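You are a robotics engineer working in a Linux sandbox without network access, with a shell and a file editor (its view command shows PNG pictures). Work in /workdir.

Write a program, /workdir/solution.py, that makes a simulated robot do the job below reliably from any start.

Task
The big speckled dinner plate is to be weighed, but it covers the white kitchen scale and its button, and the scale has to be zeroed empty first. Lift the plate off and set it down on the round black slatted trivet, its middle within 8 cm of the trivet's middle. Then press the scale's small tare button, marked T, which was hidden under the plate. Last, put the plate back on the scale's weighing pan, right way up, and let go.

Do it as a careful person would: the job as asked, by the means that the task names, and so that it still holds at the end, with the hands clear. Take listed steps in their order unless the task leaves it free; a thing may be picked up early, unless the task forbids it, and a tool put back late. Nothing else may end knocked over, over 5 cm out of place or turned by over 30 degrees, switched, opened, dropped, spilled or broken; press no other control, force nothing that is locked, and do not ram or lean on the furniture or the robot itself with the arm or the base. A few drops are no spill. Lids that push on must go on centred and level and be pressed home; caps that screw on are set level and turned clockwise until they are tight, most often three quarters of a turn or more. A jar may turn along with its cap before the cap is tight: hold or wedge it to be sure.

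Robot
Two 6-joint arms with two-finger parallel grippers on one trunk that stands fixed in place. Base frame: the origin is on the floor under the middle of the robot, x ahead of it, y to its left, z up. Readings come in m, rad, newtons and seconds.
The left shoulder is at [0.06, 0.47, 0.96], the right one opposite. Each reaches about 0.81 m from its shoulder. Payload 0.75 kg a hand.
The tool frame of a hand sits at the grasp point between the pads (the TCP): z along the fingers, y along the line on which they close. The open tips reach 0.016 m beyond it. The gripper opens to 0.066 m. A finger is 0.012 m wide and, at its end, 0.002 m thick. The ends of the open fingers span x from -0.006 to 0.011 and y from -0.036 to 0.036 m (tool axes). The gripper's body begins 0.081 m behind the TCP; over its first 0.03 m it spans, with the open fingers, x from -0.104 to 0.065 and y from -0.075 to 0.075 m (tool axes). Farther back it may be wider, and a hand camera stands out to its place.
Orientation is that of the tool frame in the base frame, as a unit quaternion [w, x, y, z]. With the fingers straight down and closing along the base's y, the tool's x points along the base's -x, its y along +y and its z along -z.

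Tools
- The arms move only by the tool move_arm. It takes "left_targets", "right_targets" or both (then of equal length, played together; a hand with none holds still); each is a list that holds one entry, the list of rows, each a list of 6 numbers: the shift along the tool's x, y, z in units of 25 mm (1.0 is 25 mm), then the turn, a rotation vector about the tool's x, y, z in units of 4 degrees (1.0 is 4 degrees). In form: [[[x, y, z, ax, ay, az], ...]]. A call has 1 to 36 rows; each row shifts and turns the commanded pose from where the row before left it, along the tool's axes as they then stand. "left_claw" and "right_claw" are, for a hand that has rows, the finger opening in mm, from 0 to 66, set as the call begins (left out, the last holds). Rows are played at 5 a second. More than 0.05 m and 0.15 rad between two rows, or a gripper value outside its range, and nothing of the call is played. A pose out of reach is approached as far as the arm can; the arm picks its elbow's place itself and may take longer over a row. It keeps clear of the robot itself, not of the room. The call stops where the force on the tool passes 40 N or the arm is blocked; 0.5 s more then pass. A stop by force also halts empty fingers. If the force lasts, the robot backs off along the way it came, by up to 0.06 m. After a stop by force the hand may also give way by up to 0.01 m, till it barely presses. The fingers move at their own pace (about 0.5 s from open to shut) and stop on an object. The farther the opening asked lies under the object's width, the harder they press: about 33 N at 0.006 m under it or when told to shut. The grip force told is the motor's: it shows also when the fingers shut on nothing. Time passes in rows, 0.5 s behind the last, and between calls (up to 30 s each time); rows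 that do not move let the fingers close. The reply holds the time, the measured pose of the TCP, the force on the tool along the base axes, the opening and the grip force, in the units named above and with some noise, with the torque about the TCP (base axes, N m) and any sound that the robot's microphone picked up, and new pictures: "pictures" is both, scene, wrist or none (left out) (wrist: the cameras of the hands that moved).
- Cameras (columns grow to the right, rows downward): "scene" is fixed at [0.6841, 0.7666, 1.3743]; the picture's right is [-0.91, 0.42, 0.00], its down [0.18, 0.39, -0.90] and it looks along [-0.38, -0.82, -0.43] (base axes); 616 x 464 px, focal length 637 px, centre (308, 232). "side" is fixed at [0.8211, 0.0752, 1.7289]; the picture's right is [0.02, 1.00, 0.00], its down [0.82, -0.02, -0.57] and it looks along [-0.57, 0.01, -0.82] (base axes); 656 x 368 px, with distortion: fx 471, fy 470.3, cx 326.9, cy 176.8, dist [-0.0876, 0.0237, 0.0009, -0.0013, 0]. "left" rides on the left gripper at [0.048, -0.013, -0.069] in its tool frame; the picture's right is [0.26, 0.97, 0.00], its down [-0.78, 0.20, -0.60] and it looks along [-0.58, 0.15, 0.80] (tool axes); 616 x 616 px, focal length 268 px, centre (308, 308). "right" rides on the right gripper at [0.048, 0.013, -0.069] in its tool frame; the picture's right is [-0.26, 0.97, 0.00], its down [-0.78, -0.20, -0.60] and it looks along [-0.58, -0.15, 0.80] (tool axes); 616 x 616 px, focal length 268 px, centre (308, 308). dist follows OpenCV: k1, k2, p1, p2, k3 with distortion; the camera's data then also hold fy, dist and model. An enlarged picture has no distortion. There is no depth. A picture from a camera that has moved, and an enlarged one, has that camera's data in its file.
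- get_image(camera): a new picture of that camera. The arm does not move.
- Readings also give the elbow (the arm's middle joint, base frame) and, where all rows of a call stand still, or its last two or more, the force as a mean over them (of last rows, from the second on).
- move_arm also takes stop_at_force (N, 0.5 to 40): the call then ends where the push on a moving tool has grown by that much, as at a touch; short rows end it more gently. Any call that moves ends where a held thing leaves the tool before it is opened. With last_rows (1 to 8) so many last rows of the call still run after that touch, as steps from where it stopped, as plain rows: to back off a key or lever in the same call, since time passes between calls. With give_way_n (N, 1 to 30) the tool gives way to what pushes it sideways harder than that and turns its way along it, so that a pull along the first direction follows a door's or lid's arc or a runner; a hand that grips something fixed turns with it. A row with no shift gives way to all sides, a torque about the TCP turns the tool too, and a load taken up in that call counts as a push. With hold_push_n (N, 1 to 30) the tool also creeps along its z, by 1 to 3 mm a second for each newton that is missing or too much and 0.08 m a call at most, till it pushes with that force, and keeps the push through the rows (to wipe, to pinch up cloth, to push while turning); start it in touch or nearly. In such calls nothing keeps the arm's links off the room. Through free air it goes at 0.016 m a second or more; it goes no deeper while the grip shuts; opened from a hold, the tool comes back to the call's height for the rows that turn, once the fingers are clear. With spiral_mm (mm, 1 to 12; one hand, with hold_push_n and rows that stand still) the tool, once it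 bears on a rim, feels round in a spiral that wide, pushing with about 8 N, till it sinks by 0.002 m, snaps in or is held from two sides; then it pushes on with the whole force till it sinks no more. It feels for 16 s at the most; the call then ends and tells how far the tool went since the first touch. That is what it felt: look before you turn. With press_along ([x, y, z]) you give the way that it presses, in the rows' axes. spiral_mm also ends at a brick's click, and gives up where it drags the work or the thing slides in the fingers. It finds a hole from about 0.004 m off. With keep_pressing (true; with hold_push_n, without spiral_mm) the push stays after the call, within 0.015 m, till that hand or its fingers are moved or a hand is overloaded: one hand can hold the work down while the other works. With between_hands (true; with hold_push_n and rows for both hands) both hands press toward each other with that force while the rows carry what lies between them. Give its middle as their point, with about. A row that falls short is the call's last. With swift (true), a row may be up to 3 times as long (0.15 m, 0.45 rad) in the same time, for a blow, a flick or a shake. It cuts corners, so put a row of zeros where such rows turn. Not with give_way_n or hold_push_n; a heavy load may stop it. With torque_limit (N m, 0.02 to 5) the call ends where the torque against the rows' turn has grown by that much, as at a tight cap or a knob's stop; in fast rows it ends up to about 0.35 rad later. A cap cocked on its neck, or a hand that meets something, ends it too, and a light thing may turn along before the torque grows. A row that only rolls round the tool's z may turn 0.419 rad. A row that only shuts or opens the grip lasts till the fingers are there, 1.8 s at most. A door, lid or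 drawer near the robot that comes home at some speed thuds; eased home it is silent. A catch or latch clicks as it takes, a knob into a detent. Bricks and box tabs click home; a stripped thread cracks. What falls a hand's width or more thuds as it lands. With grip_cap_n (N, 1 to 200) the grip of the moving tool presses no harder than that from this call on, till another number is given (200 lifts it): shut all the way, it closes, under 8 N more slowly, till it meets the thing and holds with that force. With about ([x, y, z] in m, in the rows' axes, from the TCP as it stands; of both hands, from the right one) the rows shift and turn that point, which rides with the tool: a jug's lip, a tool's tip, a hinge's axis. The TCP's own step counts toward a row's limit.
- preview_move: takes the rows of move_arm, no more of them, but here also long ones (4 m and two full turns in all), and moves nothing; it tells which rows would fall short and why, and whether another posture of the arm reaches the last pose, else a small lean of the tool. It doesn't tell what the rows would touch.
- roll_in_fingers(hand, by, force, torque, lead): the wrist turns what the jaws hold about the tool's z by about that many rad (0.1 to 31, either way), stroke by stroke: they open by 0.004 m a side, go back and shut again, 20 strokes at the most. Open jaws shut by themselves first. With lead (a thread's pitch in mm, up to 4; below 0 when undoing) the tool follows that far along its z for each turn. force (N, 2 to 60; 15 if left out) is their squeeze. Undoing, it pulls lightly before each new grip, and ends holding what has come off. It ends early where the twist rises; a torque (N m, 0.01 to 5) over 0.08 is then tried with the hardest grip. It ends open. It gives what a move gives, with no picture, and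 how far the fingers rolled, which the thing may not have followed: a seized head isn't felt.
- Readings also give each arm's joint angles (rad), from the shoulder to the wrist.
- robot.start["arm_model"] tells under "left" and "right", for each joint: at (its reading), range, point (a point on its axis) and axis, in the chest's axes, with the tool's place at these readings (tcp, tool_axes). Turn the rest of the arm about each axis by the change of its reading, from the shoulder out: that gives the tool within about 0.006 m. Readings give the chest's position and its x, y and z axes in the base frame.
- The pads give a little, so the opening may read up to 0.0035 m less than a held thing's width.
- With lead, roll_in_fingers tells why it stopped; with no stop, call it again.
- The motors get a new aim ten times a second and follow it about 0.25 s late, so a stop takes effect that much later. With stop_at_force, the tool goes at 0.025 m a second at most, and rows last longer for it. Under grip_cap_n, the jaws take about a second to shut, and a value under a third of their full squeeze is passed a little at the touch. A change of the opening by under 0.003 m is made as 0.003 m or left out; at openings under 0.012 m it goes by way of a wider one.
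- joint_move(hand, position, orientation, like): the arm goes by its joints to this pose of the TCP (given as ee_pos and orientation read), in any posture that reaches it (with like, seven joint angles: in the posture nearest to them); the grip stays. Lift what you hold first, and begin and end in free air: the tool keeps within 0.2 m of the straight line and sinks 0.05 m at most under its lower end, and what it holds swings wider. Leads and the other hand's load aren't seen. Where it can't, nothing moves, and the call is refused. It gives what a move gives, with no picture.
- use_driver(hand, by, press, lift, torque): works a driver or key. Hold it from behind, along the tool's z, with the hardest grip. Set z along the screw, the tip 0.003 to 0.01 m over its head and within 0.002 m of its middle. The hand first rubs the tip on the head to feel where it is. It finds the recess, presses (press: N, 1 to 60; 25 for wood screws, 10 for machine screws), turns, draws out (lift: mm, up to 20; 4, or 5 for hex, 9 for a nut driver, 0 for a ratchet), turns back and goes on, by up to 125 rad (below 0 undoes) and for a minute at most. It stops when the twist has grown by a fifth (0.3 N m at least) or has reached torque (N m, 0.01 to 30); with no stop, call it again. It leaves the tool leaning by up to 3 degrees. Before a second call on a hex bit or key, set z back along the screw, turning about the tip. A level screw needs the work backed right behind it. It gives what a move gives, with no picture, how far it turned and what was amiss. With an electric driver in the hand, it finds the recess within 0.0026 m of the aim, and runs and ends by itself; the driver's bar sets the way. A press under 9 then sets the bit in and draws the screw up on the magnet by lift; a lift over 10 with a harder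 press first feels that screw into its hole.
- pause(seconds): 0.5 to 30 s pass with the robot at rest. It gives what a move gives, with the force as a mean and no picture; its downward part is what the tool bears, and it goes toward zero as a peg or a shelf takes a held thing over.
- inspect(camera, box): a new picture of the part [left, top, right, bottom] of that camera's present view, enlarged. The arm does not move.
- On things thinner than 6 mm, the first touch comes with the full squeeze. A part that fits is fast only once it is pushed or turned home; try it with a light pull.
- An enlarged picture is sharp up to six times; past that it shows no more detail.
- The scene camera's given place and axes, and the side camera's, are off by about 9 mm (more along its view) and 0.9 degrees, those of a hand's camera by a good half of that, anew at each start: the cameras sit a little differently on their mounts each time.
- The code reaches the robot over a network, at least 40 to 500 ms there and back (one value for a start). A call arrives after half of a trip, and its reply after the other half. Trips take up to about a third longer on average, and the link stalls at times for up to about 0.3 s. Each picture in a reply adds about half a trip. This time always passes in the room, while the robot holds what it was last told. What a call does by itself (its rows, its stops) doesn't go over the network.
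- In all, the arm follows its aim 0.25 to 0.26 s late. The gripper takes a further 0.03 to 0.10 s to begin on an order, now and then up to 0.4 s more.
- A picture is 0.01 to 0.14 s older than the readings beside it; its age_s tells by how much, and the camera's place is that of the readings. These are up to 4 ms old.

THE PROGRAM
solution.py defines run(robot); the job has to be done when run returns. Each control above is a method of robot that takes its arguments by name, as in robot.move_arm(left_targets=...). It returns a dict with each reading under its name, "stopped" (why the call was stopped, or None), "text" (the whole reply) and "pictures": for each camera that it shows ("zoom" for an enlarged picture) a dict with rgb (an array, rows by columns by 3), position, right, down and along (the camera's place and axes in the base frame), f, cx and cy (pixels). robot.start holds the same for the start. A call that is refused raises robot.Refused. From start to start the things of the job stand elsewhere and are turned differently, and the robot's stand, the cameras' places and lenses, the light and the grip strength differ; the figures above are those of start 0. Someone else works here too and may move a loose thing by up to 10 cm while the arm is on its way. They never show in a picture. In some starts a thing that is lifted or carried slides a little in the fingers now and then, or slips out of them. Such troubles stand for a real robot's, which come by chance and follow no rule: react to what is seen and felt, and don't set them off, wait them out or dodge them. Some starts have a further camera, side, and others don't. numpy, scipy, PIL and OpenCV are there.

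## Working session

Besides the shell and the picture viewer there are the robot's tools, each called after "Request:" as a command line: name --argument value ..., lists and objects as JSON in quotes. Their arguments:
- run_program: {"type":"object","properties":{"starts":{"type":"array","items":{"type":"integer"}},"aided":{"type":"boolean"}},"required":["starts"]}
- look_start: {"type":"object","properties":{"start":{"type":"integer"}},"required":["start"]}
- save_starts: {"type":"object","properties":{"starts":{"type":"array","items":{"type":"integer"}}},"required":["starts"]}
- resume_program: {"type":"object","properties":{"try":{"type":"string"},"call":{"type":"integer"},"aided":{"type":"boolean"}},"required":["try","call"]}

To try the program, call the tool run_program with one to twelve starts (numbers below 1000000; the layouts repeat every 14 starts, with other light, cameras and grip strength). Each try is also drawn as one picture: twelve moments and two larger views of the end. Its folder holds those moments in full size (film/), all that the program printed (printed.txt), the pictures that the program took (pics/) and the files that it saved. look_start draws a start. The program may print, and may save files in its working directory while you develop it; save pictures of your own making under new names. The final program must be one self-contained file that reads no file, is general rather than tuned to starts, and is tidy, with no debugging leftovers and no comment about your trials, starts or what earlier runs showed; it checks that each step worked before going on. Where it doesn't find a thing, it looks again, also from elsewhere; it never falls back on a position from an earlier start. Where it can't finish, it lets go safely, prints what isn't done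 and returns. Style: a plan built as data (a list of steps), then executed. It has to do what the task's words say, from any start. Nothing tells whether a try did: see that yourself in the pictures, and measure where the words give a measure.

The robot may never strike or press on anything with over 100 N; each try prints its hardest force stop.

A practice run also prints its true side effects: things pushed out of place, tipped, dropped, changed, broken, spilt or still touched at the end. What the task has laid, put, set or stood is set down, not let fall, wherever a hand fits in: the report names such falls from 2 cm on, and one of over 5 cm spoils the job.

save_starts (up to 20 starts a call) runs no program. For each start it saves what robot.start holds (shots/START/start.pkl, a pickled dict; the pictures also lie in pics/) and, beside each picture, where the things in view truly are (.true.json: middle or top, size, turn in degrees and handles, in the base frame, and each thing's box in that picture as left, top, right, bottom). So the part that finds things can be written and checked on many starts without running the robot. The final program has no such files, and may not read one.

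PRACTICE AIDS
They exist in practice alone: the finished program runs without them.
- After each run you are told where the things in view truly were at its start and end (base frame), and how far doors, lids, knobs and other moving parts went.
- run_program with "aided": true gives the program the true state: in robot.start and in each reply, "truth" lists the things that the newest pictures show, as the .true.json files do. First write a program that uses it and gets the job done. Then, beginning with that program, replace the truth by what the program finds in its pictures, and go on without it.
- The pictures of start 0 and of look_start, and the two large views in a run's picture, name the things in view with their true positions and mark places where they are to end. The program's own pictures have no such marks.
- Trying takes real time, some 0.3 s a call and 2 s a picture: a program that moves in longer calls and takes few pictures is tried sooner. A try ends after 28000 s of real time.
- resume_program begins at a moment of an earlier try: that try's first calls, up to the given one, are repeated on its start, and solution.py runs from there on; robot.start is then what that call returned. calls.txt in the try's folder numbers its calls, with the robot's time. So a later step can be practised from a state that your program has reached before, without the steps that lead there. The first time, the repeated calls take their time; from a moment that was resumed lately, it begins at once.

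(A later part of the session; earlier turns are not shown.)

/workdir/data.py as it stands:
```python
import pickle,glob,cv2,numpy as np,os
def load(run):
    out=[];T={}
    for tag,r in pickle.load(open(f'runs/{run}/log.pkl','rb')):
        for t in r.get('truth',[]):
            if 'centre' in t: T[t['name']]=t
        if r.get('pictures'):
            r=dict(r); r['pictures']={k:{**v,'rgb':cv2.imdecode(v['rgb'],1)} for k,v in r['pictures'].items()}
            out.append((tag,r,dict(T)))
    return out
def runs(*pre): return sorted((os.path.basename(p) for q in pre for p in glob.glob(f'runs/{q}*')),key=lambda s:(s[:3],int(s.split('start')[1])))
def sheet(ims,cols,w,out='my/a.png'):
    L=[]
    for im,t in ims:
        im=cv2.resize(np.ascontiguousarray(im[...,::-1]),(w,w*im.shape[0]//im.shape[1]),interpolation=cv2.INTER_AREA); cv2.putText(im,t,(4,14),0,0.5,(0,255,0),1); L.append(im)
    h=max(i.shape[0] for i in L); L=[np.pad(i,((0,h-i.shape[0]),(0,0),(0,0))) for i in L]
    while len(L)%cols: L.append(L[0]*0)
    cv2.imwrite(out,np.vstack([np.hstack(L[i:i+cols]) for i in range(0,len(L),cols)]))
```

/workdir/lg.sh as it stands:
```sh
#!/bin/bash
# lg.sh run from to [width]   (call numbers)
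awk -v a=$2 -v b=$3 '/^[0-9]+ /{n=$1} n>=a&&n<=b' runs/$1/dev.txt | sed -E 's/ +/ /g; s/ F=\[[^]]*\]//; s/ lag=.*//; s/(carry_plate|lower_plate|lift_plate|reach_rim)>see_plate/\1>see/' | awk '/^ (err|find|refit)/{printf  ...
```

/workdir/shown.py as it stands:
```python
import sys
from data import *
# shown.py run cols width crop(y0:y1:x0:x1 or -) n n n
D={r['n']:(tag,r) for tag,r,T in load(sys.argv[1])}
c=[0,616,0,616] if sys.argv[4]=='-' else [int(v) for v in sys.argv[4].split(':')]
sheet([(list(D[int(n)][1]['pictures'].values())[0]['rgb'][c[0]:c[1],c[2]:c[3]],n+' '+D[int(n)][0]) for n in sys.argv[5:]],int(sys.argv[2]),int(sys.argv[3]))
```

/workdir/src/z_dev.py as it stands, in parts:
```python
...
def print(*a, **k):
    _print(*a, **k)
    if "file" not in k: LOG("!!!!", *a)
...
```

Request:
run_program --starts '[1012,1013,1014,1015,1016,1017,1018,1019,1020,1021,1022,1025]' --aided true

```text
start 1012: the program ran to its end; ended at 124 s after 96 calls; force stops 0; side effects: none; picture: runs/016_start1012/film.png
truly, at the start (base frame, m): dinner plate middle [0.399, 0.255, 0.939], turned -90.0 degrees; trivet top [0.356, 0.033, 0.928], turned 63.0 degrees; kitchen scale pan top [0.439, 0.255, 0.928], turned -90.0 degrees; kitchen scale middle [0.421, 0.255, 0.919], turned -90.0 degrees; igniter button middle [0.49, -0.657, 0.951], slid to -0.0 (shut 0.0, open 0.006); trivet middle [0.356, 0.033, 0.919], turned 63.0 degrees; front left burner knob middle [0.472, -0.722, 0.954], turned to 0.0 degrees (shut 0.0, open 170.0); chilli seed bowl middle [0.59, -0.45, 0.929], turned -90.0 degrees; steel skimmer middle [0.558, -0.765, 1.103], turned -142.0 degrees; steel kadai middle [0.622, -0.71, 1.076], turned -89.0 degrees; serving plate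 middle [0.63, 0.325, 0.92], turned -90.0 degrees; tablespoon middle [0.575, -0.285, 0.919], turned 82.0 degrees; pan support middle [0.622, -0.71, 1.012], turned -43.0 degrees
truly, at the end (base frame, m): dinner plate middle [0.427, 0.263, 0.939], turned -88.0 degrees; trivet top [0.356, 0.033, 0.928], turned 63.0 degrees; kitchen scale tare button middle [0.335, 0.2, 0.929], slid to -0.0 (shut 0.0, open 0.002); kitchen scale pan top [0.439, 0.255, 0.928], turned -90.0 degrees; kitchen scale middle [0.421, 0.255, 0.919], turned -90.0 degrees; trivet middle [0.356, 0.033, 0.919], turned 63.0 degrees; serving plate middle [0.63, 0.325, 0.92], turned -90.0 degrees; tablespoon middle [0.575, -0.285, 0.919], turned 82.0 degrees; sauce bowl middle [0.615, 0.085, 0.944], turned -90.0 degrees
truly, parts that move: igniter button slides from 0 (shut) to 6 (open) mm: -0 at the start, -0 to -0 on the way, -0 at the end; front left burner knob turns from 0 (shut) to 170 (open) degrees: 0 at the start, 0 to 0 on the way, 0 at the end; kitchen scale tare button slides from 0 (shut) to 2 (open) mm: -0 at the start, -0 to 2 on the way, -0 at the end; right pan cupboard door turns from 0 (shut) to 108 (open) degrees: 0 at the start, 0 to 0 on the way, 0 at the end; top drawer unit drawer slides from 0 (shut) to 475 (open) mm: 0 at the start, 0 to 0 on the way, 0 at the end
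Done: the plate is back on the zeroed scale.

start 1013: the program ran to its end; ended at 108 s after 98 calls; force stops 0; side effects: none; picture: runs/016_start1013/film.png
truly, at the start (base frame, m): dinner plate middle [0.399, 0.205, 0.939], turned -90.0 degrees; trivet top [0.39, 0.004, 0.928], turned -87.0 degrees; kitchen scale pan top [0.439, 0.205, 0.928], turned -90.0 degrees; kitchen scale middle [0.421, 0.205, 0.919], turned -90.0 degrees; trivet middle [0.39, 0.004, 0.919], turned -87.0 degrees; serving plate middle [0.63, 0.275, 0.92], turned -90.0 degrees; chilli seed bowl middle [0.59, -0.5, 0.929], turned -90.0 degrees; sauce bowl middle [0.615, 0.035, 0.944], turned -90.0 degrees; front left burner knob middle [0.472, -0.772, 0.954], turned to 0.0 degrees (shut 0.0, open 170.0); tablespoon middle [0.575, -0.335, 0.919], turned 82.0 degrees; teaspoon middle [0.64, 0.445, 0.917], turned -10.0 degrees; steel skimmer middle [0.558, -0.815, 1.103], turned -142.0 degrees; steel kadai middle [0.622, -0.76, 1.076], turned -89.0 degrees
truly, at the end (base frame, m): dinner plate middle [0.435, 0.21, 0.939], turned -83.0 degrees; trivet top [0.39, 0.004, 0.928], turned -87.0 degrees; kitchen scale tare button middle [0.335, 0.15, 0.929], slid to -0.0 (shut 0.0, open 0.002); kitchen scale pan top [0.439, 0.205, 0.928], turned -90.0 degrees; kitchen scale middle [0.421, 0.205, 0.919], turned -90.0 degrees; trivet middle [0.39, 0.004, 0.919], turned -87.0 degrees; serving plate middle [0.63, 0.275, 0.92], turned -90.0 degrees; sauce bowl middle [0.615, 0.035, 0.944], turned -90.0 degrees; tablespoon middle [0.575, -0.335, 0.919], turned 82.0 degrees
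truly, parts that move: front left burner knob turns from 0 (shut) to 170 (open) degrees: 0 at the start, 0 to 0 on the way, 0 at the end; kitchen scale tare button slides from 0 (shut) to 2 (open) mm: -0 at the start, -0 to 2 on the way, -0 at the end; right pan cupboard door turns from 0 (shut) to 108 (open) degrees: 0 at the start, 0 to 0 on the way, 0 at the end; top drawer unit drawer slides from 0 (shut) to 475 (open) mm: 0 at the start, 0 to 0 on the way, 0 at the end
Done: the plate is back on the zeroed scale.

start 1014: the program ran to its end; ended at 111 s after 97 calls; force stops 0; side effects: none; picture: runs/016_start1014/film.png
truly, at the start (base frame, m): dinner plate middle [0.399, 0.055, 0.939], turned -90.0 degrees; trivet top [0.395, -0.168, 0.928], turned 14.0 degrees; kitchen scale tare button middle [0.335, 0.0, 0.929], slid to -0.0 (shut 0.0, open 0.002); kitchen scale pan top [0.439, 0.055, 0.928], turned -90.0 degrees; trivet middle [0.395, -0.168, 0.919], turned 14.0 degrees; kitchen scale middle [0.421, 0.055, 0.919], turned -90.0 degrees; sauce bowl middle [0.615, -0.115, 0.944], turned -90.0 degrees; serving plate middle [0.63, 0.125, 0.92], turned -90.0 degrees
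truly, at the end (base frame, m): dinner plate middle [0.428, 0.059, 0.939], turned -90.0 degrees; trivet top [0.395, -0.168, 0.928], turned 14.0 degrees; kitchen scale tare button middle [0.335, 0.0, 0.929], slid to -0.0 (shut 0.0, open 0.002); kitchen scale pan top [0.439, 0.055, 0.928], turned -90.0 degrees; kitchen scale middle [0.421, 0.055, 0.919], turned -90.0 degrees; trivet middle [0.395, -0.168, 0.919], turned 14.0 degrees; sauce bowl middle [0.615, -0.115, 0.944], turned -90.0 degrees; serving plate middle [0.63, 0.125, 0.92], turned -90.0 degrees
truly, parts that move: kitchen scale tare button slides from 0 (shut) to 2 (open) mm: -0 at the start, -0 to 1.2 on the way, -0 at the end; right pan cupboard door turns from 0 (shut) to 108 (open) degrees: 0 at the start, 0 to 0 on the way, 0 at the end; top drawer unit drawer slides from 0 (shut) to 475 (open) mm: 0 at the start, 0 to 0 on the way, 0 at the end
Done: the plate is back on the zeroed scale.

start 1015: the program ran to its end; ended at 123 s after 96 calls; force stops 0; side effects: none; picture: runs/016_start1015/film.png
truly, at the start (base frame, m): dinner plate middle [0.449, 0.205, 0.939], turned -90.0 degrees; trivet top [0.438, -0.067, 0.928], turned 25.0 degrees; kitchen scale pan top [0.489, 0.205, 0.928], turned -90.0 degrees; kitchen scale middle [0.471, 0.205, 0.919], turned -90.0 degrees; trivet middle [0.438, -0.067, 0.919], turned 25.0 degrees; igniter button middle [0.54, -0.707, 0.951], slid to -0.0 (shut 0.0, open 0.006); chilli seed bowl middle [0.64, -0.5, 0.929], turned -90.0 degrees; front left burner knob middle [0.522, -0.772, 0.954], turned to 0.0 degrees (shut 0.0, open 170.0); serving plate middle [0.68, 0.275, 0.92], turned -90.0 degrees; sauce bowl middle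 [0.665, 0.035, 0.944], turned -90.0 degrees; tablespoon middle [0.625, -0.335, 0.919], turned 82.0 degrees
truly, at the end (base frame, m): dinner plate middle [0.488, 0.201, 0.939], turned -86.0 degrees; trivet top [0.438, -0.067, 0.928], turned 25.0 degrees; kitchen scale tare button middle [0.385, 0.15, 0.929], slid to -0.0 (shut 0.0, open 0.002); kitchen scale pan top [0.489, 0.205, 0.928], turned -90.0 degrees; kitchen scale middle [0.471, 0.205, 0.919], turned -90.0 degrees; trivet middle [0.438, -0.067, 0.919], turned 25.0 degrees; serving plate middle [0.68, 0.275, 0.92], turned -90.0 degrees; sauce bowl middle [0.665, 0.035, 0.944], turned -90.0 degrees; tablespoon middle [0.625, -0.335, 0.919], turned 82.0 degrees
truly, parts that move: igniter button slides from 0 (shut) to 6 (open) mm: -0 at the start, -0 to -0 on the way, -0 at the end; front left burner knob turns from 0 (shut) to 170 (open) degrees: 0 at the start, 0 to 0 on the way, 0 at the end; kitchen scale tare button slides from 0 (shut) to 2 (open) mm: -0 at the start, -0 to 2 on the way, -0 at the end; right pan cupboard door turns from 0 (shut) to 108 (open) degrees: 0 at the start, 0 to 0 on the way, 0 at the end; top drawer unit drawer slides from 0 (shut) to 475 (open) mm: 0 at the start, 0 to 0 on the way, 0 at the end
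Done: the plate is back on the zeroed scale.

start 1016: the program ran to its end; ended at 123 s after 96 calls; force stops 0; side effects: none; picture: runs/016_start1016/film.png
truly, at the start (base frame, m): dinner plate middle [0.449, 0.205, 0.939], turned -90.0 degrees; trivet top [0.456, -0.066, 0.928], turned -100.0 degrees; kitchen scale pan top [0.489, 0.205, 0.928], turned -90.0 degrees; trivet middle [0.456, -0.066, 0.919], turned -100.0 degrees; kitchen scale middle [0.471, 0.205, 0.919], turned -90.0 degrees; sauce bowl middle [0.665, 0.035, 0.944], turned -90.0 degrees; serving plate middle [0.68, 0.275, 0.92], turned -90.0 degrees
truly, at the end (base frame, m): dinner plate middle [0.49, 0.201, 0.939], turned -94.0 degrees; trivet top [0.456, -0.066, 0.928], turned -100.0 degrees; kitchen scale tare button middle [0.385, 0.15, 0.929], slid to -0.0 (shut 0.0, open 0.002); kitchen scale pan top [0.489, 0.205, 0.928], turned -90.0 degrees; kitchen scale middle [0.471, 0.205, 0.919], turned -90.0 degrees; trivet middle [0.456, -0.066, 0.919], turned -100.0 degrees; serving plate middle [0.68, 0.275, 0.92], turned -90.0 degrees; sauce bowl middle [0.665, 0.035, 0.944], turned -90.0 degrees; tablespoon middle [0.625, -0.335, 0.919], turned 82.0 degrees
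truly, parts that move: kitchen scale tare button slides from 0 (shut) to 2 (open) mm: -0 at the start, -0 to 2 on the way, -0 at the end; right pan cupboard door turns from 0 (shut) to 108 (open) degrees: 0 at the start, 0 to 0 on the way, 0 at the end; top drawer unit drawer slides from 0 (shut) to 475 (open) mm: 0 at the start, 0 to 0 on the way, 0 at the end; second drawer unit drawer slides from 0 (shut) to 475 (open) mm: 0 at the start, 0 to 0 on the way, 0 at the end
Done: the plate is back on the zeroed scale.

start 1017: the program ran to its end; ended at 110 s after 100 calls; force stops 0; side effects: none; picture: runs/016_start1017/film.png
truly, at the start (base frame, m): dinner plate middle [0.399, 0.205, 0.939], turned -90.0 degrees; trivet top [0.377, -0.042, 0.928], turned 127.0 degrees; kitchen scale pan top [0.439, 0.205, 0.928], turned -90.0 degrees; kitchen scale middle [0.421, 0.205, 0.919], turned -90.0 degrees; garlic bulb middle [0.6, 0.585, 0.947], turned -70.0 degrees; teaspoon middle [0.64, 0.445, 0.917], turned -10.0 degrees; serving plate middle [0.63, 0.275, 0.92], turned -90.0 degrees; igniter button middle [0.49, -0.707, 0.951], slid to -0.0 (shut 0.0, open 0.006); chilli seed bowl middle [0.59, -0.5, 0.929], turned -90.0 degrees; ginger root middle [0.69, 0.595, 0.932], turned -80.0 degrees; plastic board middle [0.645, 0.66, 0.915], turned -88.0 degrees; front left burner knob middle [0.472, -0.772, 0.954], turned to 0.0 degrees (shut 0.0, open 170.0); tablespoon middle [0.575, -0.335, 0.919], turned 82.0 degrees; chilli middle [0.635, 0.716, 0.932], turned -89.0 degrees; steel skimmer middle [0.558, -0.815, 1.103], turned -142.0 degrees; steel kadai middle [0.622, -0.76, 1.076], turned -89.0 degrees
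truly, at the end (base frame, m): dinner plate middle [0.434, 0.204, 0.939], turned -86.0 degrees; trivet top [0.377, -0.042, 0.928], turned 127.0 degrees; kitchen scale tare button middle [0.335, 0.15, 0.929], slid to -0.0 (shut 0.0, open 0.002); kitchen scale pan top [0.439, 0.205, 0.928], turned -90.0 degrees; kitchen scale middle [0.421, 0.205, 0.919], turned -90.0 degrees; trivet middle [0.377, -0.042, 0.919], turned 127.0 degrees; serving plate middle [0.63, 0.275, 0.92], turned -90.0 degrees; tablespoon middle [0.575, -0.335, 0.919], turned 82.0 degrees; sauce bowl middle [0.615, 0.035, 0.944], turned -90.0 degrees
truly, parts that move: igniter button slides from 0 (shut) to 6 (open) mm: -0 at the start, -0 to -0 on the way, -0 at the end; front left burner knob turns from 0 (shut) to 170 (open) degrees: 0 at the start, 0 to 0 on the way, 0 at the end; kitchen scale tare button slides from 0 (shut) to 2 (open) mm: -0 at the start, -0 to 2 on the way, -0 at the end; right pan cupboard door turns from 0 (shut) to 108 (open) degrees: 0 at the start, 0 to 0 on the way, 0 at the end; top drawer unit drawer slides from 0 (shut) to 475 (open) mm: 0 at the start, 0 to 0 on the way, 0 at the end
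Done: the plate is back on the zeroed scale.

start 1018: the program ran to its end; ended at 145 s after 97 calls; force stops 0; side effects: none; picture: runs/016_start1018/film.png
truly, at the start (base frame, m): dinner plate middle [0.399, 0.205, 0.939], turned -90.0 degrees; trivet top [0.343, -0.052, 0.928], turned -93.0 degrees; kitchen scale pan top [0.439, 0.205, 0.928], turned -90.0 degrees; kitchen scale middle [0.421, 0.205, 0.919], turned -90.0 degrees; serving plate middle [0.63, 0.275, 0.92], turned -90.0 degrees; teaspoon middle [0.64, 0.445, 0.917], turned -10.0 degrees; chilli seed bowl middle [0.59, -0.5, 0.929], turned -90.0 degrees; garlic bulb middle [0.6, 0.585, 0.947], turned -70.0 degrees; tablespoon middle [0.575, -0.335, 0.919], turned 82.0 degrees; sauce bowl middle [0.615, 0.035, 0.944], turned -90.0 degrees; trivet middle [0.343, -0.052, 0.919], turned -93.0 degrees; steel skimmer middle [0.558, -0.815, 1.103], turned -142.0 degrees; ginger root middle [0.69, 0.595, 0.932], turned -80.0 degrees; steel kadai middle [0.622, -0.76, 1.076], turned -89.0 degrees
truly, at the end (base frame, m): dinner plate middle [0.431, 0.208, 0.939], turned -83.0 degrees; trivet top [0.343, -0.052, 0.928], turned -93.0 degrees; kitchen scale tare button middle [0.335, 0.15, 0.929], slid to -0.0 (shut 0.0, open 0.002); kitchen scale pan top [0.439, 0.205, 0.928], turned -90.0 degrees; kitchen scale middle [0.421, 0.205, 0.919], turned -90.0 degrees; trivet middle [0.343, -0.052, 0.919], turned -93.0 degrees; serving plate middle [0.63, 0.275, 0.92], turned -90.0 degrees; tablespoon middle [0.575, -0.335, 0.919], turned 82.0 degrees; sauce bowl middle [0.615, 0.035, 0.944], turned -90.0 degrees
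truly, parts that move: kitchen scale tare button slides from 0 (shut) to 2 (open) mm: -0 at the start, -0 to 2 on the way, -0 at the end; right pan cupboard door turns from 0 (shut) to 108 (open) degrees: 0 at the start, 0 to 0 on the way, 0 at the end; top drawer unit drawer slides from 0 (shut) to 475 (open) mm: 0 at the start, 0 to 0 on the way, 0 at the end
Done: the plate is back on the zeroed scale.

start 1019: the program ran to its end; ended at 121 s after 96 calls; force stops 0; side effects: none; picture: runs/016_start1019/film.png
truly, at the start (base frame, m): dinner plate middle [0.449, 0.205, 0.939], turned -90.0 degrees; trivet top [0.424, -0.015, 0.928], turned 93.0 degrees; kitchen scale tare button middle [0.385, 0.15, 0.929], slid to -0.0 (shut 0.0, open 0.002); kitchen scale pan top [0.489, 0.205, 0.928], turned -90.0 degrees; trivet middle [0.424, -0.015, 0.919], turned 93.0 degrees; kitchen scale middle [0.471, 0.205, 0.919], turned -90.0 degrees; sauce bowl middle [0.665, 0.035, 0.944], turned -90.0 degrees; serving plate middle [0.68, 0.275, 0.92], turned -90.0 degrees
truly, at the end (base frame, m): dinner plate middle [0.48, 0.208, 0.939], turned -90.0 degrees; trivet top [0.424, -0.015, 0.928], turned 93.0 degrees; kitchen scale tare button middle [0.385, 0.15, 0.929], slid to -0.0 (shut 0.0, open 0.002); kitchen scale pan top [0.489, 0.205, 0.928], turned -90.0 degrees; kitchen scale middle [0.471, 0.205, 0.919], turned -90.0 degrees; trivet middle [0.424, -0.015, 0.919], turned 93.0 degrees; serving plate middle [0.68, 0.275, 0.92], turned -90.0 degrees; sauce bowl middle [0.665, 0.035, 0.944], turned -90.0 degrees; tablespoon middle [0.625, -0.335, 0.919], turned 82.0 degrees
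truly, parts that move: kitchen scale tare button slides from 0 (shut) to 2 (open) mm: -0 at the start, -0 to 2 on the way, -0 at the end; right pan cupboard door turns from 0 (shut) to 108 (open) degrees: 0 at the start, 0 to 0 on the way, 0 at the end; top drawer unit drawer slides from 0 (shut) to 475 (open) mm: 0 at the start, 0 to 0 on the way, 0 at the end
Done: the plate is back on the zeroed scale.

start 1020: the program ran to its end; ended at 137 s after 96 calls; force stops 0; side effects: none; picture: runs/016_start1020/film.png
truly, at the start (base frame, m): dinner plate middle [0.499, 0.205, 0.939], turned -90.0 degrees; trivet top [0.48, -0.214, 0.928], turned -70.0 degrees; kitchen scale pan top [0.539, 0.205, 0.928], turned -90.0 degrees; kitchen scale middle [0.521, 0.205, 0.919], turned -90.0 degrees; trivet middle [0.48, -0.214, 0.919], turned -70.0 degrees
truly, at the end (base frame, m): dinner plate middle [0.535, 0.198, 0.939], turned -87.0 degrees; trivet top [0.48, -0.214, 0.928], turned -70.0 degrees; kitchen scale tare button middle [0.435, 0.15, 0.929], slid to -0.0 (shut 0.0, open 0.002); kitchen scale pan top [0.539, 0.205, 0.928], turned -90.0 degrees; kitchen scale middle [0.521, 0.205, 0.919], turned -90.0 degrees; trivet middle [0.48, -0.214, 0.919], turned -70.0 degrees; serving plate middle [0.73, 0.275, 0.92], turned -90.0 degrees; sauce bowl middle [0.715, 0.035, 0.944], turned -90.0 degrees
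truly, parts that move: kitchen scale tare button slides from 0 (shut) to 2 (open) mm: -0 at the start, -0 to 2 on the way, -0 at the end; right pan cupboard door turns from 0 (shut) to 108 (open) degrees: 0 at the start, 0 to 0 on the way, 0 at the end; top drawer unit drawer slides from 0 (shut) to 475 (open) mm: 0 at the start, 0 to 0 on the way, 0 at the end; second drawer unit drawer slides from 0 (shut) to 475 (open) mm: 0 at the start, 0 to 0 on the way, 0 at the end
Done: the plate is back on the zeroed scale.

start 1021: the program ran to its end; ended at 117 s after 99 calls; force stops 0; side effects: none; picture: runs/016_start1021/film.png
truly, at the start (base frame, m): dinner plate middle [0.449, 0.205, 0.939], turned -90.0 degrees; trivet top [0.429, -0.111, 0.928], turned -174.0 degrees; kitchen scale pan top [0.489, 0.205, 0.928], turned -90.0 degrees; kitchen scale middle [0.471, 0.205, 0.919], turned -90.0 degrees; trivet middle [0.429, -0.111, 0.919], turned -174.0 degrees; serving plate middle [0.68, 0.275, 0.92], turned -90.0 degrees; sauce bowl middle [0.665, 0.035, 0.944], turned -90.0 degrees
truly, at the end (base frame, m): dinner plate middle [0.486, 0.205, 0.939], turned -84.0 degrees; trivet top [0.429, -0.111, 0.928], turned -174.0 degrees; kitchen scale tare button middle [0.385, 0.15, 0.929], slid to -0.0 (shut 0.0, open 0.002); kitchen scale pan top [0.489, 0.205, 0.928], turned -90.0 degrees; kitchen scale middle [0.471, 0.205, 0.919], turned -90.0 degrees; trivet middle [0.429, -0.111, 0.919], turned -174.0 degrees; serving plate middle [0.68, 0.275, 0.92], turned -90.0 degrees; sauce bowl middle [0.665, 0.035, 0.944], turned -90.0 degrees; tablespoon middle [0.625, -0.335, 0.919], turned 82.0 degrees
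truly, parts that move: kitchen scale tare button slides from 0 (shut) to 2 (open) mm: -0 at the start, -0 to 2 on the way, -0 at the end; right pan cupboard door turns from 0 (shut) to 108 (open) degrees: 0 at the start, 0 to 0 on the way, 0 at the end; top drawer unit drawer slides from 0 (shut) to 475 (open) mm: 0 at the start, 0 to 0 on the way, 0 at the end; second drawer unit drawer slides from 0 (shut) to 475 (open) mm: 0 at the start, 0 to 0 on the way, 0 at the end
Done: the plate is back on the zeroed scale.

start 1022: the program ran to its end; ended at 132 s after 101 calls; force stops 0; side effects: none; picture: runs/016_start1022/film.png
truly, at the start (base frame, m): dinner plate middle [0.449, 0.255, 0.939], turned -90.0 degrees; trivet top [0.446, -0.076, 0.928], turned -36.0 degrees; kitchen scale pan top [0.489, 0.255, 0.928], turned -90.0 degrees; trivet middle [0.446, -0.076, 0.919], turned -36.0 degrees; kitchen scale middle [0.471, 0.255, 0.919], turned -90.0 degrees; sauce bowl middle [0.665, 0.085, 0.944], turned -90.0 degrees
truly, at the end (base frame, m): dinner plate middle [0.484, 0.254, 0.939], turned -61.0 degrees; trivet top [0.446, -0.076, 0.928], turned -36.0 degrees; kitchen scale tare button middle [0.385, 0.2, 0.929], slid to -0.0 (shut 0.0, open 0.002); kitchen scale pan top [0.489, 0.255, 0.928], turned -90.0 degrees; kitchen scale middle [0.471, 0.255, 0.919], turned -90.0 degrees; trivet middle [0.446, -0.076, 0.919], turned -36.0 degrees; serving plate middle [0.68, 0.325, 0.92], turned -90.0 degrees; sauce bowl middle [0.665, 0.085, 0.944], turned -90.0 degrees; tablespoon middle [0.625, -0.285, 0.919], turned 82.0 degrees
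truly, parts that move: kitchen scale tare button slides from 0 (shut) to 2 (open) mm: -0 at the start, -0 to 2 on the way, -0 at the end; right pan cupboard door turns from 0 (shut) to 108 (open) degrees: 0 at the start, 0 to 0 on the way, 0 at the end; top drawer unit drawer slides from 0 (shut) to 475 (open) mm: 0 at the start, 0 to 0 on the way, 0 at the end; second drawer unit drawer slides from 0 (shut) to 475 (open) mm: 0 at the start, 0 to 0 on the way, 0 at the end
Done: the plate is back on the zeroed scale.

start 1025: the program ran to its end; ended at 107 s after 97 calls; force stops 0; side effects: none; picture: runs/016_start1025/film.png
truly, at the start (base frame, m): dinner plate middle [0.499, 0.155, 0.939], turned -90.0 degrees; trivet top [0.481, -0.085, 0.928], turned -122.0 degrees; kitchen scale pan top [0.539, 0.155, 0.928], turned -90.0 degrees; trivet middle [0.481, -0.085, 0.919], turned -122.0 degrees; kitchen scale middle [0.521, 0.155, 0.919], turned -90.0 degrees
truly, at the end (base frame, m): dinner plate middle [0.532, 0.155, 0.939], turned -89.0 degrees; trivet top [0.481, -0.085, 0.928], turned -122.0 degrees; kitchen scale tare button middle [0.435, 0.1, 0.929], slid to -0.0 (shut 0.0, open 0.002); kitchen scale pan top [0.539, 0.155, 0.928], turned -90.0 degrees; kitchen scale middle [0.521, 0.155, 0.919], turned -90.0 degrees; trivet middle [0.481, -0.085, 0.919], turned -122.0 degrees; serving plate middle [0.73, 0.225, 0.92], turned -90.0 degrees; sauce bowl middle [0.715, -0.015, 0.944], turned -90.0 degrees
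truly, parts that move: kitchen scale tare button slides from 0 (shut) to 2 (open) mm: -0 at the start, -0 to 2 on the way, -0 at the end; right pan cupboard door turns from 0 (shut) to 108 (open) degrees: 0 at the start, 0 to 0 on the way, 0 at the end; top drawer unit drawer slides from 0 (shut) to 475 (open) mm: 0 at the start, 0 to 0 on the way, 0 at the end
Done: the plate is back on the zeroed scale.
```

```bash
cd /workdir && python rep.py 016; grep -c 'fall short' runs/016*/dev.txt | tr '\n' ' ' | sed 's/runs.016_start//g; s/.dev.txt//g'
```

```text
016_start1012 n=96 gf=33 tilt=7 z=0.97 
016_start1013 n=98 gf=27 tilt=12 z=0.969 
016_start1014 n=97 gf=34 tilt=7 z=0.972 
016_start1015 n=96 gf=33 tilt=7 z=0.972 
016_start1016 n=96 gf=34 tilt=9 z=0.972 
016_start1017 n=100 gf=33 tilt=8 z=0.968 
016_start1018 n=97 gf=30 tilt=8 z=0.973 
016_start1019 n=96 gf=20 tilt=12 z=0.967 
016_start1020 n=96 gf=24 tilt=14 z=0.967 
016_start1021 n=99 gf=34 tilt=10 z=0.969 
016_start1022 n=101 gf=34 tilt=11 z=0.97 33:slid+6
016_start1025 n=97 gf=34 tilt=6 z=0.976 
1012:0 1013:0 1014:0 1015:0 1016:0 1017:0 1018:0 1019:0 1020:0 1021:0 1022:0 1025:0 
```

```bash
cd /workdir && grep -A1 -E 'reach_button|press_button' runs/016_start1014/dev.txt | sed -E 's/ +/ /g; s/stopped in row ([0-9]+).*got/STOP\1/' | cut -c1-200; ./lg.sh 016_start1022 24 42 230; grep -o 'plate=([^)]*)' runs/016_start1022/dev.txt | tail -12 | tr '\n' ' '; python shown.py 016_start1014 3 500 100:516:100:516 $(grep 'reach_button PIC' runs/016_start1014/dev.txt | cut -d' ' -f1)
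```

```text
48 t=56.0 reach_button l [0.337, 0.0473, 1.0786] w=0.0659 gf=0.1 F=[-8.5, 18.6, -9.4] 
 err=[ 0.2 -0.1 3.7] rot=[ 0.2 0.3 -0.2] lag=[ 1. 4. 7. 2. -6. -3.]
49 reach_button PIC left
 find_scale -> [0.4146 0.0646 0.9259] [-0.2 0.7 0.7]
50 t=57.9 reach_button l [0.3192, 0.0087, 0.9954] w=0.0 gf=24.8 F=[1.1, -4.0, 6.6] 
 err=[-2.2 -1.3 1.4] rot=[-0. 0.1 -0.2] lag=[ -0. 4. -5. 7. -10. -3.]
51 reach_button PIC left
52 t=59.1 reach_button l [0.3231, 0.0114, 0.9743] w=0.0 gf=23.8 F=[0.9, -4.2, 7.4] 
 err=[0.2 1.4 0.3] rot=[-0.2 -0. -0.3] lag=[-1. -4. 9. 6. 1. -6.]
53 reach_button PIC left
54 t=60.7 reach_button l [0.3246, 0.0092, 0.9575] w=0.0 gf=24.0 F=[0.3, -0.6, 6.2] 
 err=[ 1.4 -0.1 -0.5] rot=[ 0.2 -0. 0.1] lag=[-3. 3. -1. 5. -6. -7.]
55 t=63.1 press_button l [0.3242, 0.0086, 0.9436] w=0.0 gf=24.6 F=[-4.9, 12.7, -2.6] STOP9 ['heard: click']
56 t=64.7 press_button l [0.3237, 0.0078, 0.9439] w=0.0 gf=24.4 F=[1.6, -3.6, 7.0] 
57 t=66.3 press_button l [0.3254, 0.0042, 1.0442] w=0.0 gf=24.1 F=[-3.7, 4.1, -9.7] ['heard: click']
58 t=67.1 press_button l [0.3251, 0.0039, 1.0427] w=0.0 gf=24.1 F=[0.8, -4.2, 7.4] 
59 see_scale PIC right

24 t=29.9 reach_rim l [0.3522, 0.2561, 0.9435] w=0.024 gf=0.0  err=[-1. -0.7 -1.1] rot=[ 0.3 -0.2 0.2]
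25 t=31.7 lift_plate l [0.3544, 0.2553, 0.9469] w=0.0048 gf=33.5 plate=([0.45, 0.254, 0.939], 0, -90.0)
26 t=33.6 lift_plate l [0.3545, 0.2549, 0.9856] w=0.0022 gf=33.2 plate=([0.452, 0.253, 0.97], 6, -90.0) err=[ 0.1 -0.4 1.3] rot=[-0.1 -0.1 -0.1]
27 lift_plate>see PIC right find_discs -> [0.4234 0.2494 0.9787] [-0.6 6.4 0. ] find_trivet -> [ 0.4375 -0.0775 0.928 ] [0. 0. 0.]
28 carry_plate>heading_for PREVIEW every row is in reach
29 t=35.6 carry_plate>steer l [0.3417, 0.2546, 0.9755] w=0.0022 gf=33.4 plate=([0.439, 0.253, 0.96], 6, -90.0) err=[-0.8 -0.3 2.1] rot=[-0.5 -0.3 0. ]
30 t=38.2 carry_plate>steer l [0.3459, 0.1123, 0.9741] w=0.0029 gf=33.2 plate=([0.442, 0.106, 0.951], 11, -92.0) err=[ 1.9 -0.1 -1.4] rot=[-0.4 0.2 -0. ]
31 carry_plate>see PIC right find_discs -> [0.4239 0.102 0.9607] [ 3.1 10.2 -0. ] find_trivet -> [ 0.4375 -0.0775 0.928 ] [0. 0. 0.]
32 carry_plate>heading_for PREVIEW every row is in reach
33 t=41.5 carry_plate>steer l [0.3402, -0.0458, 0.9838] w=0.0016 gf=33.4 plate=([0.444, -0.051, 0.966], 8, -93.0) err=[ 0.1 1.3 -0.4] rot=[-0.1 -0.2 0.3]
34 t=42.8 carry_plate>steer l [0.3558, -0.0446, 0.9831] w=0.0016 gf=33.4 plate=([0.459, -0.05, 0.964], 9, -93.0) err=[ 1.5 1.2 -0.7] rot=[-0.2 0.2 0.2]
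35 carry_plate>see PIC right find_discs -> [ 0.4492 -0.0514 0.974 ] [ 6. 5.8 -0. ] find_trivet -> None
36 t=45.2 carry_plate>steer l [0.3324, -0.0716, 0.9776] w=0.0016 gf=32.9 plate=([0.435, -0.077, 0.958], 9, -93.0) err=[ 0.3 -0.9 0. ] rot=[ 0. 0.2 -0. ]
37 carry_plate>see PIC right find_discs -> [ 0.4274 -0.08 0.9686] [ 6.1 5.8 -0. ] find_trivet -> None
38 t=47.6 lower_plate l [0.3309, -0.0716, 0.9619] w=0.0013 gf=33.6 plate=([0.435, -0.077, 0.946], 6, -93.0) err=[-1.5 0. 2.3] rot=[-0.6 0.2 0.1]
39 lower_plate>see PIC right plate=([0.434, -0.077, 0.946], 6, -93.0) find_discs -> [ 0.4262 -0.0799 0.9561] [ 4.9 3.7 -0. ]
40 t=50.2 lower_plate l [0.3307, -0.0708, 0.9603] w=0.0144 gf=0.7 plate=([0.434, -0.076, 0.941], 2, -92.0)
41 t=53.2 lower_plate l [0.3321, -0.0739, 0.9538] w=0.0144 gf=0.5 plate=([0.433, -0.076, 0.939], 0, -92.0) err=[-1.1 -1.1 2.4] rot=[-0.3 -0.1 -0.1]
42 t=55.3 leave_rim l [0.332, -0.074, 0.954] w=0.0243 gf=0.1 

plate=([0.435, -0.08, 0.966], 7, -91.0) plate=([0.435, -0.079, 0.966], 7, -91.0) plate=([0.423, -0.077, 0.957], 7, -91.0) plate=([0.422, 0.084, 0.958], 7, -77.0) plate=([0.422, 0.084, 0.959], 7, -77.0) plate=([0.434, 0.258, 0.959], 7, -61.0) plate=([0.473, 0.257, 0.959], 7, -61.0) plate=([0.484, 0.253, 0.959], 7, -62.0) plate=([0.484, 0.252, 0.959], 7, -62.0) plate=([0.484, 0.253, 0.944], 5, -61.0) plate=([0.483, 0.254, 0.941], 2, -61.0) plate=([0.484, 0.254, 0.939], 0, -61.0) 
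```

View /workdir/my/a.png

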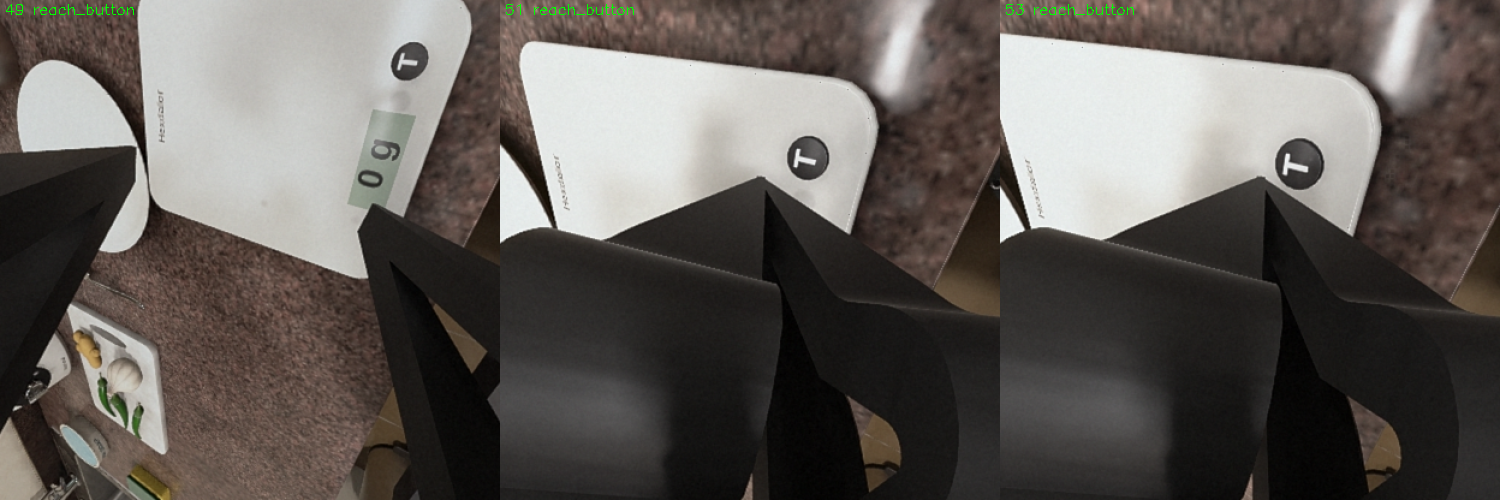

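```bash
cd /workdir && cat > slides.py <<'EOF'
import sys,pickle,numpy as np
from data import runs
from scipy.spatial.transform import Rotation as R
for run in runs(*sys.argv[1:]):
    T=None; prev=None; out=[]
    for tag,r in pickle.load(open(f'runs/{run}/log.pkl','rb')):
        for t in r.get('truth',[]):
            if t['name']=='dinner plate' and 'centre' in t: T=t
        if 'left_ee_pos' not in r or T is None: continue
        if 'steer' in tag or ('lift' in tag and T['centre'][2]>0.95):
            A=R.from_quat(np.roll(r['left_orientation'],-1)).as_matrix()
            cur=np.array([T['yaw']-np.degrees(np.arctan2(A[1,2],A[0,2])),T['tilt'],r['left_grip_width']*1000])
            if prev is not None and (abs(cur-prev)>[4,2.5,0.7]).any(): out.append(f"{r['n']}:{(cur-prev).round(1).tolist()}")
            prev=cur
        else: prev=None
    if out: print(run,*out)
EOF
python slides.py 012 013 016
```

```text
012_start20 24:[-0.3, 3.0, 0.5] 72:[0.1, 5.0, 0.7]
012_start25 74:[0.6, 4.0, 0.6]
012_start28 70:[-4.6, 3.0, 0.0]
012_start29 25:[0.2, 1.0, -0.8]
013_start34 25:[9.8, 1.0, -0.2]
016_start1013 82:[0.3, 4.0, 0.5]
016_start1022 30:[10.5, 5.0, 0.7] 33:[11.1, -3.0, -1.3]
```

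```bash
cd /workdir && ./lg.sh 012_start20 22 28 170; ./lg.sh 012_start20 70 76 170; ./lg.sh 013_start34 22 28 170;  ./lg.sh 016_start1013 78 85 170; ./lg.sh 012_start25 70 77 170
```

```text
22 t=26.6 lift_plate l [0.2988, 0.0714, 0.9913] w=0.0026 gf=28.7 plate=([0.399, 0.053, 0.971], 6, -90.0) err=[-1.6 -0.6 -1.6] rot=[-0.2 0.6 -0. ]
23 lift_plate>see PIC right plate=([0.399, 0.054, 0.971], 6, -90.0) find_discs -> [0.3946 0.0585 0.977 ] [ 2.1 6.4 -0. ] find_trivet -> [ 0.395 -0.16 0.928] [0. 0. 0.]
24 t=28.3 carry_plate>steer l [0.2751, 0.0726, 0.9811] w=0.0031 gf=28.7 plate=([0.376, 0.056, 0.955], 9, -90.0) err=[-0.2 1.2 -0.1] rot=[-0.4 0. 0.3]
25 t=30.3 carry_plate>steer l [0.2766, -0.0294, 0.9788] w=0.0031 gf=28.9 plate=([0.374, -0.06, 0.954], 9, -98.0) err=[-0.4 -1.5 -2.3] rot=[ 0.4 -0.4 -0.1]
26 carry_plate>see PIC right find_discs -> [ 0.3744 -0.0545 0.9597] [ 4.3 8.7 -0. ] find_trivet -> [ 0.395 -0.16 0.928] [0. 0. 0.]
27 t=32.7 carry_plate>steer l [0.2767, -0.1304, 0.9866] w=0.0031 gf=29.2 plate=([0.369, -0.173, 0.962], 9, -105.0) err=[-0.1 0.3 -2.3] rot=[-0. 0.4 -0.1]
28 t=33.9 carry_plate>steer l [0.2897, -0.1317, 0.9879] w=0.0031 gf=29.2 plate=([0.383, -0.175, 0.964], 9, -105.0) err=[ 1. -1.3 1.3] rot=[-0.2 -0. -0. ]


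70 lift_plate>see PIC right find_discs -> [ 0.387 -0.1714 0.9797] [ 3.5 5.6 -0. ]
71 t=81.5 carry_plate>steer l [0.2806, -0.1314, 0.9782] w=0.0029 gf=28.9 plate=([0.371, -0.177, 0.959], 6, -105.0) err=[ 0. 1.4 -2.2] rot=[-0. -0. 0.]
72 t=83.5 carry_plate>steer l [0.2771, -0.0302, 0.986] w=0.0036 gf=28.9 plate=([0.373, -0.065, 0.957], 11, -98.0) err=[ 0.1 -2. 7.8] rot=[-0.8 -0.1 -0.4]
73 carry_plate>see PIC right plate=([0.373, -0.065, 0.957], 12, -98.0) find_discs -> [ 0.3743 -0.0591 0.9629] [ 3.2 11.6 -0. ]
74 t=85.7 carry_plate>steer l [0.2753, 0.0755, 1.0009] w=0.0036 gf=28.6 plate=([0.375, 0.055, 0.971], 12, -90.0) err=[-0.6 -0.5 5.7] rot=[-0.5 -0.1 -0.1]
75 t=87.5 carry_plate>steer l [0.3282, 0.0777, 1.0023] w=0.0036 gf=29.2 plate=([0.428, 0.057, 0.972], 12, -90.0) err=[-0.5 2.2 1.4] rot=[-0.1 0.2 -0.2]
76 carry_plate>see PIC right plate=([0.428, 0.056, 0.972], 12, -90.0) find_discs -> [0.4246 0.0625 0.9779] [ 2.2 12.3 -0. ]


22 t=32.5 lift_plate l [0.2996, 0.0703, 0.992] w=0.0037 gf=23.7 plate=([0.398, 0.053, 0.962], 12, -90.0) err=[-0.4 -0.7 1.6] rot=[-0.2 -0.1 -0. ]
23 lift_plate>see PIC right find_discs -> [0.3955 0.058 0.9704] [ 2.1 12.3 -0. ] find_trivet -> [ 0.3975 -0.1625 0.928 ] [0. 0. 0.]
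24 t=34.6 carry_plate>steer l [0.2772, 0.0705, 0.993] w=0.0037 gf=24.2 plate=([0.376, 0.054, 0.963], 12, -90.0) err=[-0.5 0.2 -1.1] rot=[-0. -0.1 0.2]
25 t=37.0 carry_plate>steer l [0.2786, -0.0305, 0.9929] w=0.0035 gf=23.8 plate=([0.379, -0.045, 0.963], 13, -88.0) err=[-0.5 0.7 -0.1] rot=[ 0.1 0.2 -0.1]
26 carry_plate>see PIC right find_discs -> [ 0.3805 -0.0417 0.972 ] [ 5.3 11.9 -0. ] find_trivet -> [ 0.4 -0.1625 0.928 ] [0. 0. 0.]
27 t=39.9 carry_plate>steer l [0.2756, -0.1455, 0.9915] w=0.0035 gf=24.3 plate=([0.374, -0.172, 0.963], 12, -95.0) err=[ 0.4 1.7 -2.4] rot=[-0. 0.3 0.5]
28 t=41.4 carry_plate>steer l [0.2909, -0.1449, 0.9892] w=0.0035 gf=24.4 plate=([0.389, -0.172, 0.961], 13, -96.0) err=[ 0.7 0.6 -2.3] rot=[0.5 0. 0.1]


78 t=85.0 carry_plate>steer l [0.277, 0.1361, 0.9642] w=0.0035 gf=27.2 plate=([0.361, 0.098, 0.953], 7, -92.0) err=[ 0.9 -0.5 -1.1] rot=[ 0.2 0.4 -0.2]
79 carry_plate>see PIC right plate=([0.361, 0.098, 0.953], 7, -91.0) find_discs -> [0.3707 0.0864 0.9622] [ 1. 7.1 -0. ]
80 carry_plate>heading_for PREVIEW every row is in reach
81 t=87.2 carry_plate>steer l [0.2701, 0.2297, 0.969] w=0.0035 gf=26.9 plate=([0.359, 0.203, 0.958], 7, -84.0) err=[-0.3 -1.4 -0.4] rot=[-0. 0.3 0. ]
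82 t=89.4 carry_plate>steer l [0.3509, 0.2276, 0.9704] w=0.004 gf=26.8 plate=([0.441, 0.2, 0.951], 11, -84.0) err=[ 2. -2.1 1.4] rot=[-0.4 -0.2 -0.2]
83 carry_plate>see PIC right find_discs -> [0.4532 0.1868 0.9595] [ 1.3 11.7 -0. ]
84 t=91.0 carry_plate>steer l [0.3422, 0.2347, 0.9818] w=0.004 gf=26.8 plate=([0.433, 0.209, 0.963], 12, -84.0) err=[-0.4 -0.2 -0.9] rot=[0.3 0.1 0.2]
85 carry_plate>see PIC right find_discs -> [0.4457 0.1965 0.9704] [ 1.9 11.5 -0. ]


70 lift_plate>see PIC right find_discs -> [ 0.4013 -0.0255 0.9698] [ 0.1 11.9 0. ]
71 t=99.9 carry_plate>steer l [0.3028, -0.024, 0.995] w=0.0036 gf=21.7 plate=([0.403, -0.026, 0.961], 13, -92.0) err=[ 1. -0.5 3. ] rot=[-0.3 -0.2 -0. ]
72 t=102.0 carry_plate>steer l [0.303, 0.0911, 1.0001] w=0.0036 gf=21.4 plate=([0.406, 0.089, 0.964], 14, -92.0) err=[ 0.2 -0.3 5.1] rot=[-1. -0.2 -0.4]
73 carry_plate>see PIC right find_discs -> [0.3949 0.0879 0.9734] [-0.9 14.6 0. ]
74 t=104.8 carry_plate>steer l [0.2984, 0.2084, 1.0049] w=0.0042 gf=20.9 plate=([0.401, 0.208, 0.962], 18, -91.0) err=[ 1. -0.1 3.8] rot=[-0.5 -0.1 -0.1]
75 t=107.1 carry_plate>steer l [0.3769, 0.2079, 1.0069] w=0.0042 gf=21.1 plate=([0.481, 0.208, 0.964], 18, -91.0) err=[-0.3 -0.5 2. ] rot=[-0.5 -0. 0.2]
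76 carry_plate>see PIC right find_discs -> [0.468 0.2087 0.9724] [-0.7 18. 0. ]
77 t=109.2 lower_plate l [0.3772, 0.2066, 0.9948] w=0.0036 gf=21.3 plate=([0.482, 0.206, 0.956], 16, -92.0) err=[ 0.3 -1.3 -0.9] rot=[ 0.2 -0.3 -0.5]
```

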